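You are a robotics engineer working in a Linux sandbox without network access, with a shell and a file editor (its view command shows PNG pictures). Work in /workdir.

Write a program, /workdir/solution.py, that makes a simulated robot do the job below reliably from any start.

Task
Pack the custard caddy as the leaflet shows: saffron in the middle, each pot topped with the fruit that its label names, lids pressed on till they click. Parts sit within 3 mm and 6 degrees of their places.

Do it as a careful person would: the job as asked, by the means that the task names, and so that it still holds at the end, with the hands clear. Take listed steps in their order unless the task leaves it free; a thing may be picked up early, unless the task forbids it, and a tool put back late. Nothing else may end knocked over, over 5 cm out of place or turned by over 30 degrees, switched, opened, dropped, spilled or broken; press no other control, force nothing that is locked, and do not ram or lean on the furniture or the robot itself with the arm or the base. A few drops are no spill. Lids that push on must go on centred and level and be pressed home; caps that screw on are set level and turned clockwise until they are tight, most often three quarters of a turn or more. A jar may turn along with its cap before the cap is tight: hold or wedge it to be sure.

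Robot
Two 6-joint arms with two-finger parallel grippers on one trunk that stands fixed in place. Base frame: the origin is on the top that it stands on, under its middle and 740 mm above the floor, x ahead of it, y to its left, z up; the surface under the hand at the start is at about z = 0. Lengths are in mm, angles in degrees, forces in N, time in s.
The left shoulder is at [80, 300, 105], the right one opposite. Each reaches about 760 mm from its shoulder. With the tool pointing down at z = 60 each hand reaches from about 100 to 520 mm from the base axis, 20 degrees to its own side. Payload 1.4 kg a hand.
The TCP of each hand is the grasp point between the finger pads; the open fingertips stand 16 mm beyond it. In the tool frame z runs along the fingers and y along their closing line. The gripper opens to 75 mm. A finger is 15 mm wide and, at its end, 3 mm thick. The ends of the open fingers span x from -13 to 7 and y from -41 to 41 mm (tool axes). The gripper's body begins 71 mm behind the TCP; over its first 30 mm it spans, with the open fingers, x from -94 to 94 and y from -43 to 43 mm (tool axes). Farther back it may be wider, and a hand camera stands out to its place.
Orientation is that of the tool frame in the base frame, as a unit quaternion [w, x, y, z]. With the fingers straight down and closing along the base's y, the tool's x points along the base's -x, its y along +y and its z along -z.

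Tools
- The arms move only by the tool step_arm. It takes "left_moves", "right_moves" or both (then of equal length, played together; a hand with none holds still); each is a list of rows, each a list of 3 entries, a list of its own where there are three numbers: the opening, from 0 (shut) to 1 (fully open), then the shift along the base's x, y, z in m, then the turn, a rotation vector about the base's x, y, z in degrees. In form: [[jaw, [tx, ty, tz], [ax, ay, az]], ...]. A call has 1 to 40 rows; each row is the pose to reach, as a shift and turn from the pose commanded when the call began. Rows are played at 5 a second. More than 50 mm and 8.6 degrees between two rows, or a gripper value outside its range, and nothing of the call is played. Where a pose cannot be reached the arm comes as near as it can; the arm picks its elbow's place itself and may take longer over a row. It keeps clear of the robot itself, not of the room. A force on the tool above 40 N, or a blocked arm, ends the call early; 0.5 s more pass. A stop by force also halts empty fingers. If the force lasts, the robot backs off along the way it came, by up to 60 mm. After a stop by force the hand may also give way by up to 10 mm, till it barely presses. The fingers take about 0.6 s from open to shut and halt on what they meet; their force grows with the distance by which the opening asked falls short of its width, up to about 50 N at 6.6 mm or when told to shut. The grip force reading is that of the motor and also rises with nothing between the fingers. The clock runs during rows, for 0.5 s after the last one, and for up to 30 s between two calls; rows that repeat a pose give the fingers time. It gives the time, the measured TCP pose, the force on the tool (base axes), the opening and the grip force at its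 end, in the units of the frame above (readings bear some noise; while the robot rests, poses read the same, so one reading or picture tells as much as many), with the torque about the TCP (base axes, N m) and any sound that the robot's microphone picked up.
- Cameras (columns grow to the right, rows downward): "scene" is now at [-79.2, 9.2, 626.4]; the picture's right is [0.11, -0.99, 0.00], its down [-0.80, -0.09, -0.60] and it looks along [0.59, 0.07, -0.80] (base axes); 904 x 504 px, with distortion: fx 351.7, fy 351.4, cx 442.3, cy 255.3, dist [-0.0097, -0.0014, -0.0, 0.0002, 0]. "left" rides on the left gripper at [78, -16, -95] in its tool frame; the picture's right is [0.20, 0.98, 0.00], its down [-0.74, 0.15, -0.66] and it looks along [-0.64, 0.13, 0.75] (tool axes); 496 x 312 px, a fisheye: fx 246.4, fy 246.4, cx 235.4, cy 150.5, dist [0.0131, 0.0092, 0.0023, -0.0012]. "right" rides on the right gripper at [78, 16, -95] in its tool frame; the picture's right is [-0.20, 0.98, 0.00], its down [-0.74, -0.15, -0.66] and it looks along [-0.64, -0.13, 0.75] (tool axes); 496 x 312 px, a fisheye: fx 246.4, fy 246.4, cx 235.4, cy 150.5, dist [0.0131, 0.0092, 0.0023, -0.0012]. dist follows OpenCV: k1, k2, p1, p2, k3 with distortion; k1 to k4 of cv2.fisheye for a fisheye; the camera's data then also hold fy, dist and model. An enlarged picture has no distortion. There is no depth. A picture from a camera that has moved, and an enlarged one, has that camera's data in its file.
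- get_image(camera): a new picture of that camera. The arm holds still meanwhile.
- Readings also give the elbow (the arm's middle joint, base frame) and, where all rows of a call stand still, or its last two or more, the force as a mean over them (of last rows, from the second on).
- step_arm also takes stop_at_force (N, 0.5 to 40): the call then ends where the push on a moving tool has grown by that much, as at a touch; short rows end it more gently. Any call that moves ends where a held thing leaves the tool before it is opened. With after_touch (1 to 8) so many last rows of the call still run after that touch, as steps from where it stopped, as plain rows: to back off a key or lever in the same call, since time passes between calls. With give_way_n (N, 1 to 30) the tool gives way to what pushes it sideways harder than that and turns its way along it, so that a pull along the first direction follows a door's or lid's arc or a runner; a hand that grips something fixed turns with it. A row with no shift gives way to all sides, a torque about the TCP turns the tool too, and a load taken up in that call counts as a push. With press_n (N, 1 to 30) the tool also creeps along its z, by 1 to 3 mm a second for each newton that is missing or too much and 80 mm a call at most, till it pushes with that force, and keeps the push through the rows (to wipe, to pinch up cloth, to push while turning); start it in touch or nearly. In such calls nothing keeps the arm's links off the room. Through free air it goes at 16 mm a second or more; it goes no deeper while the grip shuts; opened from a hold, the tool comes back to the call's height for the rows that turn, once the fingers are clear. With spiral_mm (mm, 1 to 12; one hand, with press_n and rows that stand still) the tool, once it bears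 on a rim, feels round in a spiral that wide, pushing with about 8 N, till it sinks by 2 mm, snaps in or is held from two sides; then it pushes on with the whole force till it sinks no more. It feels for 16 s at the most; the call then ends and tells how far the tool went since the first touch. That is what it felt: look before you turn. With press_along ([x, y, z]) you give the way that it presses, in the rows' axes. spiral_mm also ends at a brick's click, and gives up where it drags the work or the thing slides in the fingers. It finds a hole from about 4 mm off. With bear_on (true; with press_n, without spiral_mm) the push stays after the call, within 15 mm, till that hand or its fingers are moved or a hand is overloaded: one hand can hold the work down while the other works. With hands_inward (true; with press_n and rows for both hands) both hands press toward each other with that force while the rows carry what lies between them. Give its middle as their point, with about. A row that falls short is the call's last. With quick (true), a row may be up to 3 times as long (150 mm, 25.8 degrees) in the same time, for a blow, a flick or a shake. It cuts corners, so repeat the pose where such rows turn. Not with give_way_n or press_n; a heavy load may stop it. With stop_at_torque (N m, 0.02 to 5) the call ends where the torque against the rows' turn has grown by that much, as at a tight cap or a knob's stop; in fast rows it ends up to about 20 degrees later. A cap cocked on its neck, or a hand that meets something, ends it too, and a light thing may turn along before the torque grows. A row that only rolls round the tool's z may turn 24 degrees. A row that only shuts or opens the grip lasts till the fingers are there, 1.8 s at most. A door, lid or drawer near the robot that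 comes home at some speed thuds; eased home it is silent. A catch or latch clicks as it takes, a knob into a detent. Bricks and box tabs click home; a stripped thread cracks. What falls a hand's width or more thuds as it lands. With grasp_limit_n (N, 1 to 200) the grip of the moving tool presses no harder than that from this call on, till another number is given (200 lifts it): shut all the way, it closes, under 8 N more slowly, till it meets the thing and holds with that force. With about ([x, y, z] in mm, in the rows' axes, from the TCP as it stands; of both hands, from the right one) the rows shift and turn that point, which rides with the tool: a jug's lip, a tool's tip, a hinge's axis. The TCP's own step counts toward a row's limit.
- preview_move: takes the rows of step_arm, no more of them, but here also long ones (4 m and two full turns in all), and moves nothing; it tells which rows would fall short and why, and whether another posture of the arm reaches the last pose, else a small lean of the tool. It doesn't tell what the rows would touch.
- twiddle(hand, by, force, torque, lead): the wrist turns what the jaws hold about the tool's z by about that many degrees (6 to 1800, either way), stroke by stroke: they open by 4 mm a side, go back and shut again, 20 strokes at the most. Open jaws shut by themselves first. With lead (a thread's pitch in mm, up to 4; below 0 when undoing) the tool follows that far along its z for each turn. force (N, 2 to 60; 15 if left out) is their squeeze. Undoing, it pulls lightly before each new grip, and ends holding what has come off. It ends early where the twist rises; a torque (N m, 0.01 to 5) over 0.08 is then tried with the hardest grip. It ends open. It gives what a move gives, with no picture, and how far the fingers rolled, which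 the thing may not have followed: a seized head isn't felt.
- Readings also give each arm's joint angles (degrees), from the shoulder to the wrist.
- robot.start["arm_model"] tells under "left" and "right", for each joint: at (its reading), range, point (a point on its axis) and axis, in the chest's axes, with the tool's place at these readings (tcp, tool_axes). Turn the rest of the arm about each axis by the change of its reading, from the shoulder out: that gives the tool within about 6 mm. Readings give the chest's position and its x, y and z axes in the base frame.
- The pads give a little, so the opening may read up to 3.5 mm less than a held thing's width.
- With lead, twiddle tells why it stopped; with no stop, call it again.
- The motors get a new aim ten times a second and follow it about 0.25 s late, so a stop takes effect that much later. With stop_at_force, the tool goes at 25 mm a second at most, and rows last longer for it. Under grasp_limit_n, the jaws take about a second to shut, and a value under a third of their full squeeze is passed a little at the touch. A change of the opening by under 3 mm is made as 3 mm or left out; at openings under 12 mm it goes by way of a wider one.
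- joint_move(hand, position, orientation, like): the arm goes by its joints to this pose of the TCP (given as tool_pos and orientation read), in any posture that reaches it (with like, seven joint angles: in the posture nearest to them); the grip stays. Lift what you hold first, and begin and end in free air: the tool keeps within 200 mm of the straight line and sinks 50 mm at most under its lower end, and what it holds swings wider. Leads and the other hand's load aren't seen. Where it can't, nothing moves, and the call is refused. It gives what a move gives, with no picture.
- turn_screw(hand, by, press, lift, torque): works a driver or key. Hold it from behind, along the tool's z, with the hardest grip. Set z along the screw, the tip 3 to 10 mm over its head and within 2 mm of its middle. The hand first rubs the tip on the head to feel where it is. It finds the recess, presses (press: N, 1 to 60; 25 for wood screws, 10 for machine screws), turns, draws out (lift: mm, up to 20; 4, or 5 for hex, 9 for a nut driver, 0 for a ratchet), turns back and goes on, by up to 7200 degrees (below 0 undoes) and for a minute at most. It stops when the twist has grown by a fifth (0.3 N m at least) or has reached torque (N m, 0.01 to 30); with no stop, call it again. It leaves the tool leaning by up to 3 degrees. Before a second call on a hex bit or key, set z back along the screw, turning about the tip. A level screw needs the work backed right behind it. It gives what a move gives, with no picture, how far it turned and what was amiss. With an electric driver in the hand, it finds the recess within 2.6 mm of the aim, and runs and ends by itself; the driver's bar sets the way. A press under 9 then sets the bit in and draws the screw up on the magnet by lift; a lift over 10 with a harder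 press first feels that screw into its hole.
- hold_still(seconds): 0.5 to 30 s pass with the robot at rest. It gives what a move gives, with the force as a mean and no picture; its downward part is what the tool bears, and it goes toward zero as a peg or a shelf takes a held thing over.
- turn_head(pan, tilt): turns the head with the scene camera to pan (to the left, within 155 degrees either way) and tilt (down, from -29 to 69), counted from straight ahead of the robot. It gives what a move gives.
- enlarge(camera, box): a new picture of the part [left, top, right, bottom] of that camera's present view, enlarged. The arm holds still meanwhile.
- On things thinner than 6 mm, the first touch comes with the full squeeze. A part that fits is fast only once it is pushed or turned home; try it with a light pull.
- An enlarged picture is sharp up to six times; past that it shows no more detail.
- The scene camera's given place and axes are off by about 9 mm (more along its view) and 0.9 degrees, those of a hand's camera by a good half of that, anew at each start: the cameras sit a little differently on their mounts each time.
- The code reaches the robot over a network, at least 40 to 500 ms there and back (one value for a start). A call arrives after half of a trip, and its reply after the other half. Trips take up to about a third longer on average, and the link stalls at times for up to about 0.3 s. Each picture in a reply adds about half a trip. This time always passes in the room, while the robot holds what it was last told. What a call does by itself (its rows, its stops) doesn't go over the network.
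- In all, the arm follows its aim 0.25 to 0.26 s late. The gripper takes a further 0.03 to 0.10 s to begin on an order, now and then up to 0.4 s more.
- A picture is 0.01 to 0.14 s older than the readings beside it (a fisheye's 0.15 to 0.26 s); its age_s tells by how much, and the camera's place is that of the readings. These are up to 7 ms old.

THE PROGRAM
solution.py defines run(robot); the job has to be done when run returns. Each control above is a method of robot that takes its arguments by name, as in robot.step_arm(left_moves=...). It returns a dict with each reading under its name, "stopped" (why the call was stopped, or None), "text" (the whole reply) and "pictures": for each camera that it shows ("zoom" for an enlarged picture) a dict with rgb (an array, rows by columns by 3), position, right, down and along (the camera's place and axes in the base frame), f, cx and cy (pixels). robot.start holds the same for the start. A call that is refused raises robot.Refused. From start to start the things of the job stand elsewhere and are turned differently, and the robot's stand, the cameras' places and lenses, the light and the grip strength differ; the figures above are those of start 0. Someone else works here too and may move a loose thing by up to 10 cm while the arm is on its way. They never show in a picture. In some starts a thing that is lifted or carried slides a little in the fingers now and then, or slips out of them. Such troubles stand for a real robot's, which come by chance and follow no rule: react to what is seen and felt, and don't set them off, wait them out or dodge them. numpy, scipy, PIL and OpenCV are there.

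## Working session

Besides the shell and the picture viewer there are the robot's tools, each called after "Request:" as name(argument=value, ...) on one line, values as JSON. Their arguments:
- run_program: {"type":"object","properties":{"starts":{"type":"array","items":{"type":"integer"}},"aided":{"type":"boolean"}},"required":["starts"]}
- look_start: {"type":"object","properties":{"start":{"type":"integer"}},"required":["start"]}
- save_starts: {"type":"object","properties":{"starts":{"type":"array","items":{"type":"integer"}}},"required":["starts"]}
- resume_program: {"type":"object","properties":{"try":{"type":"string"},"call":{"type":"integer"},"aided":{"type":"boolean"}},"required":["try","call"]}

Start 0 reads:
t: 0.0
left_tool_pos: [398.7, 296.5, 115.4]
left_orientation: [-0.007, 0.001, 1.0, -0.003]
left_force: [-0.3, 0.8, -0.1]
left_wrist_torque: [0.0, -0.01, -0.01]
left_gripper_width: 75.0
left_finger_force: 0.0
left_joint angles: [0.4, 25.6, 0.0, 75.4, 79.8, 89.7, 0.4]
left_elbow: [193.9, 298.7, 343.1]
right_tool_pos: [395.3, -296.4, 122.3]
right_orientation: [-0.021, 0.0, 1.0, 0.003]
right_force: [-0.1, 0.6, -0.1]
right_wrist_torque: [0.01, 0.03, -0.01]
right_gripper_width: 75.0
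right_finger_force: 0.1
right_joint angles: [0.4, 26.5, 0.0, 72.9, 83.1, 89.6, 0.4]
right_elbow: [198.0, -299.0, 341.4]
chest position: [-0.1, 0.1, 104.8]
chest axes: [[1.0, 0.0, 0.0], [0.0, 1.0, 0.0], [0.0, 0.0, 1.0]]
head pan, tilt: [6.5, 53.4]
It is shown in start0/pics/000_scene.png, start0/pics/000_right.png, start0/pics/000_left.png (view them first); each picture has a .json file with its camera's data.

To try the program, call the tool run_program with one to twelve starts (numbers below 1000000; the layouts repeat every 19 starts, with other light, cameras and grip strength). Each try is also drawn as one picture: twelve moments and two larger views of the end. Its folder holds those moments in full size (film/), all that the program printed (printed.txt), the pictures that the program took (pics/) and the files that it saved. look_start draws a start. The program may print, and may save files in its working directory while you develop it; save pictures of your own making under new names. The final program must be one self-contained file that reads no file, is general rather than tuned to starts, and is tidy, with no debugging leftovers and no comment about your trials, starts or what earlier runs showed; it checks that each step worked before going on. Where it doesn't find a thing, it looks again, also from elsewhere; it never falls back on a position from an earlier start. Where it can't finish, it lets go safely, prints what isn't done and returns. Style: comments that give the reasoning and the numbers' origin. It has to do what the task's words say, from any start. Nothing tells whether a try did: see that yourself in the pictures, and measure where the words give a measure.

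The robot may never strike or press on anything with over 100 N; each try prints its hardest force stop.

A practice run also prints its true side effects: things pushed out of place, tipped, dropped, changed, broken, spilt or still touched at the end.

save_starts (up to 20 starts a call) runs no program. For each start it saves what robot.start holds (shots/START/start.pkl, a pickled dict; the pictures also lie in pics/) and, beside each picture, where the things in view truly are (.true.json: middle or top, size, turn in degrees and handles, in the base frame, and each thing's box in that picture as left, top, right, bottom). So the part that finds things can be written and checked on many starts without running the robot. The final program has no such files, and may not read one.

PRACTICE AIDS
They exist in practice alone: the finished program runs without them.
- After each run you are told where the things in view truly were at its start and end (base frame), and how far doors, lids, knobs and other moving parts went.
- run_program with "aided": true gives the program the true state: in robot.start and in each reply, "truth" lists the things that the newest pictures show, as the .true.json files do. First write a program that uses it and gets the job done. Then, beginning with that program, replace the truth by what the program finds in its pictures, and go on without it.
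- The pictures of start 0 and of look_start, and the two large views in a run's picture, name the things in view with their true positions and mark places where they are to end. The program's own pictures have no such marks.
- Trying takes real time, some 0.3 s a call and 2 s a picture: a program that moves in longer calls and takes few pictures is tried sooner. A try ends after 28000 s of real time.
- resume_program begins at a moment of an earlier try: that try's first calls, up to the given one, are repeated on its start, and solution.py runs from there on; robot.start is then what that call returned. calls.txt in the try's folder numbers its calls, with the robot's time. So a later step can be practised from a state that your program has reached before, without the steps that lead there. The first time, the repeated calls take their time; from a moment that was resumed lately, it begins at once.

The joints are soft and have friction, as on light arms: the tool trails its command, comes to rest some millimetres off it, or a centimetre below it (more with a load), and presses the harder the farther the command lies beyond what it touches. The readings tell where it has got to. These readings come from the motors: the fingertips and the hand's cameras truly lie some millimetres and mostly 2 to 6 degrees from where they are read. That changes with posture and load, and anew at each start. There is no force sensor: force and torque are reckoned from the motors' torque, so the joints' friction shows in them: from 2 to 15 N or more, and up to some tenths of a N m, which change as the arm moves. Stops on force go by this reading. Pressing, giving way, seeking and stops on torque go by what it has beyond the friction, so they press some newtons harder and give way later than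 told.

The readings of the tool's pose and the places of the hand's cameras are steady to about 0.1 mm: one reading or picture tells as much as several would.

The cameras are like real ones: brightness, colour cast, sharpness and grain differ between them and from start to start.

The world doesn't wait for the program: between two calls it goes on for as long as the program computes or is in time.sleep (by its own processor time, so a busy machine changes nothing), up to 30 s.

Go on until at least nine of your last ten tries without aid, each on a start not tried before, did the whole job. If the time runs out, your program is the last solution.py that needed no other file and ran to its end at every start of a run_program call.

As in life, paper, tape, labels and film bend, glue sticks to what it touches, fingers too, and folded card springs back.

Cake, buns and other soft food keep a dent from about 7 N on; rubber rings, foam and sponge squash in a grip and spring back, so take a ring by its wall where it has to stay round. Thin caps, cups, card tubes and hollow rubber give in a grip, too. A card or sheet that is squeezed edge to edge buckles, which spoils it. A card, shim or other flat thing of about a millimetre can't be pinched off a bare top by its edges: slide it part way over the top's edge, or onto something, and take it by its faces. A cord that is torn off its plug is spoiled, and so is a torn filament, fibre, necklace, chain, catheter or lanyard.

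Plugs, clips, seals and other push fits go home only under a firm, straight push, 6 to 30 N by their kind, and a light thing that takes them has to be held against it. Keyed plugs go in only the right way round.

```bash
cd /workdir; ls -laR . | head -50; cat start0/pics/*.json; nproc; python3 -c "import cv2, scipy, numpy; print(cv2.__version__, scipy.__version__, numpy.__version__)"
```

```text
.:
total 16
drwxr-xr-x  4 agent agent 4096 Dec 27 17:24 .
drwxr-xr-x 22 root  root  4096 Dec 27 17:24 ..
drwxr-xr-x  2 agent agent 4096 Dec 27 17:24 pics
drwxr-xr-x  3 agent agent 4096 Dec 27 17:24 start0

./pics:
total 8
drwxr-xr-x 2 agent agent 4096 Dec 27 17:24 .
drwxr-xr-x 4 agent agent 4096 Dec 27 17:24 ..

./start0:
total 12
drwxr-xr-x 3 agent agent 4096 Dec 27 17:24 .
drwxr-xr-x 4 agent agent 4096 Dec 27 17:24 ..
drwxr-xr-x 2 agent agent 4096 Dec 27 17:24 pics

./start0/pics:
total 968
drwxr-xr-x 2 agent agent   4096 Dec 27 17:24 .
drwxr-xr-x 3 agent agent   4096 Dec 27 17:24 ..
-rw-r--r-- 1 agent agent    272 Jan  1  1970 000_left.json
-rw-r--r-- 1 agent agent 181515 Jan  1  1970 000_left.png
-rw-r--r-- 1 agent agent    274 Jan  1  1970 000_right.json
-rw-r--r-- 1 agent agent 222593 Jan  1  1970 000_right.png
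-rw-r--r-- 1 agent agent    270 Jan  1  1970 000_scene.json
-rw-r--r-- 1 agent agent 558023 Jan  1  1970 000_scene.png
{"position": [322.3, 280.0, 211.7], "right": [-0.2007, 0.9797, -0.0026], "down": [0.7489, 0.1551, 0.6443], "along": [0.6316, 0.1273, -0.7648], "f": 246.4, "cx": 235.4, "cy": 150.5, "fy": 246.4, "dist": [0.0131, 0.0092, 0.0023, -0.0012], "model": "fisheye", "age_s": 0.187}{"position": [321.1, -280.8, 220.2], "right": [0.2042, 0.9789, -0.0039], "down": [0.7666, -0.1575, 0.6225], "along": [0.6088, -0.1301, -0.7826], "f": 246.4, "cx": 235.4, "cy": 150.5, "fy": 246.4, "dist": [0.0131, 0.0092, 0.0023, -0.0012], "model": "fisheye", "age_s": 0.183}{"position": [-79.2, 9.2, 626.4], "right": [0.1128, -0.9936, 0.0], "down": [-0.7978, -0.0906, -0.5961], "along": [0.5923, 0.0673, -0.8029], "f": 351.7, "cx": 442.3, "cy": 255.3, "fy": 351.4, "dist": [-0.0097, -0.0014, -0.0, 0.0002, 0], "model": "radial", "age_s": 0.041}2
4.12.0 1.16.1 2.3.5
```

View /workdir/start0/pics/000_scene.png

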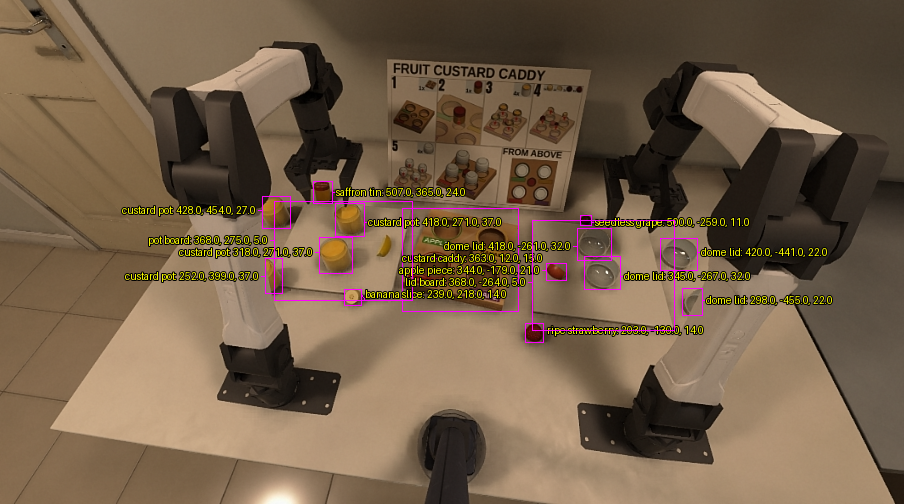

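View /workdir/start0/pics/000_left.png

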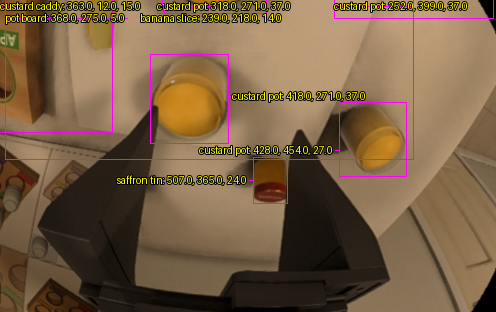

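View /workdir/start0/pics/000_right.png

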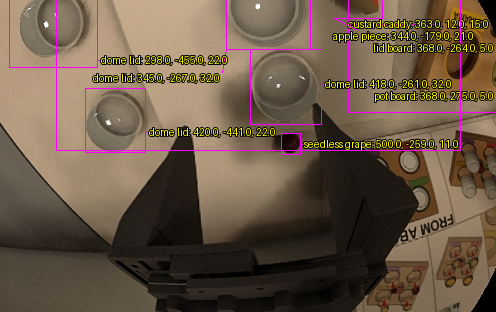

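Request:
save_starts(starts=[0,1,2,3,4,5,6,7,8,9,10,11,12,13,14,15,16,17,18])

```text
shots/0: start.pkl, pics/000_scene.true.json, pics/000_right.true.json, pics/000_left.true.json
shots/1: start.pkl, pics/000_scene.true.json, pics/000_right.true.json, pics/000_left.true.json
shots/2: start.pkl, pics/000_scene.true.json, pics/000_right.true.json, pics/000_left.true.json
shots/3: start.pkl, pics/000_scene.true.json, pics/000_right.true.json, pics/000_left.true.json
shots/4: start.pkl, pics/000_scene.true.json, pics/000_right.true.json, pics/000_left.true.json
shots/5: start.pkl, pics/000_scene.true.json, pics/000_right.true.json, pics/000_left.true.json
shots/6: start.pkl, pics/000_scene.true.json, pics/000_right.true.json, pics/000_left.true.json
shots/7: start.pkl, pics/000_scene.true.json, pics/000_right.true.json, pics/000_left.true.json
shots/8: start.pkl, pics/000_scene.true.json, pics/000_right.true.json, pics/000_left.true.json
shots/9: start.pkl, pics/000_scene.true.json, pics/000_right.true.json, pics/000_left.true.json
shots/10: start.pkl, pics/000_scene.true.json, pics/000_right.true.json, pics/000_left.true.json
shots/11: start.pkl, pics/000_scene.true.json, pics/000_right.true.json, pics/000_left.true.json
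shots/12: start.pkl, pics/000_scene.true.json, pics/000_right.true.json, pics/000_left.true.json
shots/13: start.pkl, pics/000_scene.true.json, pics/000_right.true.json, pics/000_left.true.json
shots/14: start.pkl, pics/000_scene.true.json, pics/000_right.true.json, pics/000_left.true.json
shots/15: start.pkl, pics/000_scene.true.json, pics/000_right.true.json, pics/000_left.true.json
shots/16: start.pkl, pics/000_scene.true.json, pics/000_right.true.json, pics/000_left.true.json
shots/17: start.pkl, pics/000_scene.true.json, pics/000_right.true.json, pics/000_left.true.json
shots/18: start.pkl, pics/000_scene.true.json, pics/000_right.true.json, pics/000_left.true.json
```

```bash
cd /workdir; ls -R shots/0; cat shots/0/pics/000_scene.true.json; python3 -c "
import pickle
d=pickle.load(open('shots/0/start.pkl','rb'))
for k,v in d.items():
    if k=='pictures':
        for c,p in v.items(): print(c,{a:(b if a!='rgb' else b.shape) for a,b in p.items()})
    else: print(k,':',v)
"
```

```text
shots/0:
pics
start.pkl

shots/0/pics:
000_left.json
000_left.png
000_left.true.json
000_right.json
000_right.png
000_right.true.json
000_scene.json
000_scene.png
000_scene.true.json
{"time_s": 0.0, "things": [{"name": "custard caddy", "centre": [363.0, 12.0, 15.0], "size": [200.0, 205.0, 29.0], "yaw": -98.0, "tilt": 0, "foot_top_z": [0.0, 29.0], "box": [402, 208, 518, 311]}, {"name": "saffron tin", "centre": [507.0, 365.0, 24.0], "size": [36.0, 36.0, 39.0], "yaw": 95.0, "tilt": 20, "foot_top_z": [-1.0, 49.0], "box": [313, 181, 332, 203]}, {"name": "custard pot", "centre": [252.0, 399.0, 37.0], "size": [56.0, 56.0, 53.0], "yaw": -126.0, "tilt": 0, "foot_top_z": [10.0, 63.0], "box": [265, 258, 282, 293]}, {"name": "custard pot", "centre": [318.0, 271.0, 37.0], "size": [56.0, 56.0, 53.0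], "yaw": 90.0, "tilt": 0, "foot_top_z": [10.0, 63.0], "box": [319, 237, 352, 273]}, {"name": "custard pot", "centre": [428.0, 454.0, 27.0], "size": [56.0, 56.0, 53.0], "yaw": 8.0, "tilt": 0, "foot_top_z": [0.0, 53.0], "box": [262, 196, 290, 228]}, {"name": "custard pot", "centre": [418.0, 271.0, 37.0], "size": [56.0, 56.0, 53.0], "yaw": 90.0, "tilt": 0, "foot_top_z": [10.0, 63.0], "box": [335, 203, 364, 236]}, {"name": "ripe strawberry", "centre": [203.0, -130.0, 14.0], "size": [31.0, 31.0, 29.0], "yaw": 112.0, "tilt": 0, "foot_top_z": [0.0, 29.0], "box": [525, 323, 543, 342]}, {"name": "seedless grape", "centre": [500.0, -259.0, 11.0], "size": [25.0, 22.0, 22.0], "yaw": -29.0, "tilt": 0, "foot_top_z": [0.0, 22.0], "box": [580, 215, 591, 225]}, {"name": "apple piece", "centre": [344.0, -179.0, 21.0], "size": [36.0, 24.0, 22.0], "yaw": 54.0, "tilt": 0, "foot_top_z": [10.0, 32.0], "box": [546, 263, 566, 280]}, {"name": "banana slice", "centre": [239.0, 218.0, 14.0], "size": [29.0, 29.0, 16.0], "yaw": 165.0, "tilt": 33, "foot_top_z": [-2.0, 30.0], "box": [344, 289, 361, 305]}, {"name": "dome lid", "centre": [345.0, -267.0, 32.0], "size": [59.0, 59.0, 43.0], "yaw": -3.0, "tilt": 0, "foot_top_z": [10.0, 53.0], "box": [584, 256, 620, 289]}, {"name": "dome lid", "centre": [298.0, -455.0, 22.0], "size": [59.0, 59.0, 43.0], "yaw": 41.0, "tilt": 0, "foot_top_z": [0.0, 43.0], "box": [682, 288, 702, 315]}, {"name": "dome lid", "centre": [418.0, -261.0, 32.0], "size": [59.0, 59.0, 43.0], "yaw": 89.0, "tilt": 0, "foot_top_z": [10.0, 53.0], "box": [577, 228, 611, 260]}, {"name": "dome lid", "centre": [420.0, -441.0, 22.0], "size": [59.0, 59.0, 43.0], "yaw": 89.0, "tilt": 0, "foot_top_z": [0.0, 43.0], "box": [660, 238, 697, 270]}, {"name": "pot board", "centre": [368.0, 275.0, 5.0], "size":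 [260.0, 240.0, 10.0], "yaw": -90.0, "tilt": 0, "foot_top_z": [0.0, 10.0], "box": [274, 201, 412, 300]}, {"name": "lid board", "centre": [368.0, -264.0, 5.0], "size": [260.0, 240.0, 10.0], "yaw": -91.0, "tilt": 0, "foot_top_z": [0.0, 10.0], "box": [532, 220, 674, 330]}]}stopped : None
text : t: 0.0
left_tool_pos: [398.7, 296.5, 115.4]
left_orientation: [-0.007, 0.001, 1.0, -0.003]
left_force: [-0.3, 0.8, -0.1]
left_wrist_torque: [0.0, -0.01, -0.01]
left_gripper_width: 75.0
left_finger_force: 0.0
left_joint angles: [0.4, 25.6, 0.0, 75.4, 79.8, 89.7, 0.4]
left_elbow: [193.9, 298.7, 343.1]
right_tool_pos: [395.3, -296.4, 122.3]
right_orientation: [-0.021, 0.0, 1.0, 0.003]
right_force: [-0.1, 0.6, -0.1]
right_wrist_torque: [0.01, 0.03, -0.01]
right_gripper_width: 75.0
right_finger_force: 0.1
right_joint angles: [0.4, 26.5, 0.0, 72.9, 83.1, 89.6, 0.4]
right_elbow: [198.0, -299.0, 341.4]
chest position: [-0.1, 0.1, 104.8]
chest axes: [[1.0, 0.0, 0.0], [0.0, 1.0, 0.0], [0.0, 0.0, 1.0]]
head pan, tilt: [6.5, 53.4]
t : 0.0
left_tool_pos : [398.7, 296.5, 115.4]
left_orientation : [-0.007, 0.001, 1.0, -0.003]
left_force : [-0.3, 0.8, -0.1]
left_wrist_torque : [0.0, -0.01, -0.01]
left_gripper_width : 75.0
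left_finger_force : 0.0
left_joint angles : [0.4, 25.6, 0.0, 75.4, 79.8, 89.7, 0.4]
left_elbow : [193.9, 298.7, 343.1]
right_tool_pos : [395.3, -296.4, 122.3]
right_orientation : [-0.021, 0.0, 1.0, 0.003]
right_force : [-0.1, 0.6, -0.1]
right_wrist_torque : [0.01, 0.03, -0.01]
right_gripper_width : 75.0
right_finger_force : 0.1
right_joint angles : [0.4, 26.5, 0.0, 72.9, 83.1, 89.6, 0.4]
right_elbow : [198.0, -299.0, 341.4]
chest position : [-0.1, 0.1, 104.8]
chest axes : [[1.0, 0.0, 0.0], [0.0, 1.0, 0.0], [0.0, 0.0, 1.0]]
head pan, tilt : [6.5, 53.4]
scene {'position': array([-79.2,   9.2, 626.4]), 'right': array([ 0.1128, -0.9936,  0.    ]), 'down': array([-0.7978, -0.0906, -0.5961]), 'along': array([ 0.5923,  0.0673, -0.8029]), 'f': 351.7, 'cx': 442.3, 'cy': 255.3, 'fy': 351.4, 'dist': array([-0.0097, -0.0014, -0.    ,  0.0002,  0.    ]), 'model': 'radial', 'age_s': 0.041, 'rgb': (504, 904, 3)}
right {'position': array([ 321.1, -280.8,  220.2]), 'right': array([ 0.2042,  0.9789, -0.0039]), 'down': array([ 0.7666, -0.1575,  0.6225]), 'along': array([ 0.6088, -0.1301, -0.7826]), 'f': 246.4, 'cx': 235.4, 'cy': 150.5, 'fy': 246.4, 'dist': array([ 0.0131,  0.0092,  0.0023, -0.0012]), 'model': 'fisheye', 'age_s': 0.183, 'rgb': (312, 496, 3)}
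left {'position': array([322.3, 280. , 211.7]), 'right': array([-0.2007,  0.9797, -0.0026]), 'down': array([0.7489, 0.1551, 0.6443]), 'along': array([ 0.6316,  0.1273, -0.7648]), 'f': 246.4, 'cx': 235.4, 'cy': 150.5, 'fy': 246.4, 'dist': array([ 0.0131,  0.0092,  0.0023, -0.0012]), 'model': 'fisheye', 'age_s': 0.187, 'rgb': (312, 496, 3)}
arm_model : {'left': {'at': [0.43, 25.65, 0.0, 75.38, 79.75, 89.69, 0.35], 'range': [[-148.0, 173.0], [-88.0, 118.0], [0.0, 0.0], [2.0, 175.0], [-88.0, 88.0], [2.0, 178.0], [-118.0, 118.0]], 'point': [[60.0, 300.0, -40.9], [80.0, 299.8, 0.0], [80.0, 299.8, 0.0], [194.3, 299.0, 238.0], [446.2, 297.1, 250.0], [484.7, 296.8, 175.5], [444.7, 296.9, 140.7]], 'axis': [[0.0, 0.0, -1.0], [0.0075, 1.0, 0.0], [0.0, 0.0, 0.0], [0.0075, 1.0, 0.0], [0.0075, 1.0, 0.0], [0.9999, -0.0074, -0.0137], [0.0137, 0.0053, 0.9999]], 'slides': [False, False, False, False, False, False, False], 'tcp': [398.9, 296.3, 10.4], 'tool_axes': [[-0.9999, 0.0013, 0.0137], [0.0012, 1.0, -0.0053], [-0.0137, -0.0053, -0.9999]]}, 'right': {'at': [0.39, 26.51, 0.0, 72.85, 83.08, 89.63, 0.39], 'range': [[-148.0, 173.0], [-88.0, 118.0], [0.0, 0.0], [2.0, 175.0], [-88.0, 88.0], [2.0, 178.0], [-118.0, 118.0]], 'point': [[60.0, -300.0, -40.9], [80.0, -299.8, 0.0], [80.0, -299.8, 0.0], [197.8, -299.0, 236.3], [449.3, -297.3, 255.6], [485.6, -297.1, 180.0], [444.7, -297.2, 146.4]], 'axis': [[0.0, 0.0, 1.0], [-0.0068, 1.0, 0.0], [0.0, 0.0, 0.0], [-0.0068, 1.0, 0.0], [-0.0068, 1.0, 0.0], [-0.9991, -0.0068, 0.0426], [-0.0426, 0.0061, -0.9991]], 'slides': [False, False, False, False, False, False, False], 'tcp': [395.1, -296.4, 17.4], 'tool_axes': [[-0.9991, -0.0001, 0.0426], [0.0002, 1.0, 0.0061], [-0.0426, 0.0061, -0.9991]]}}
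```

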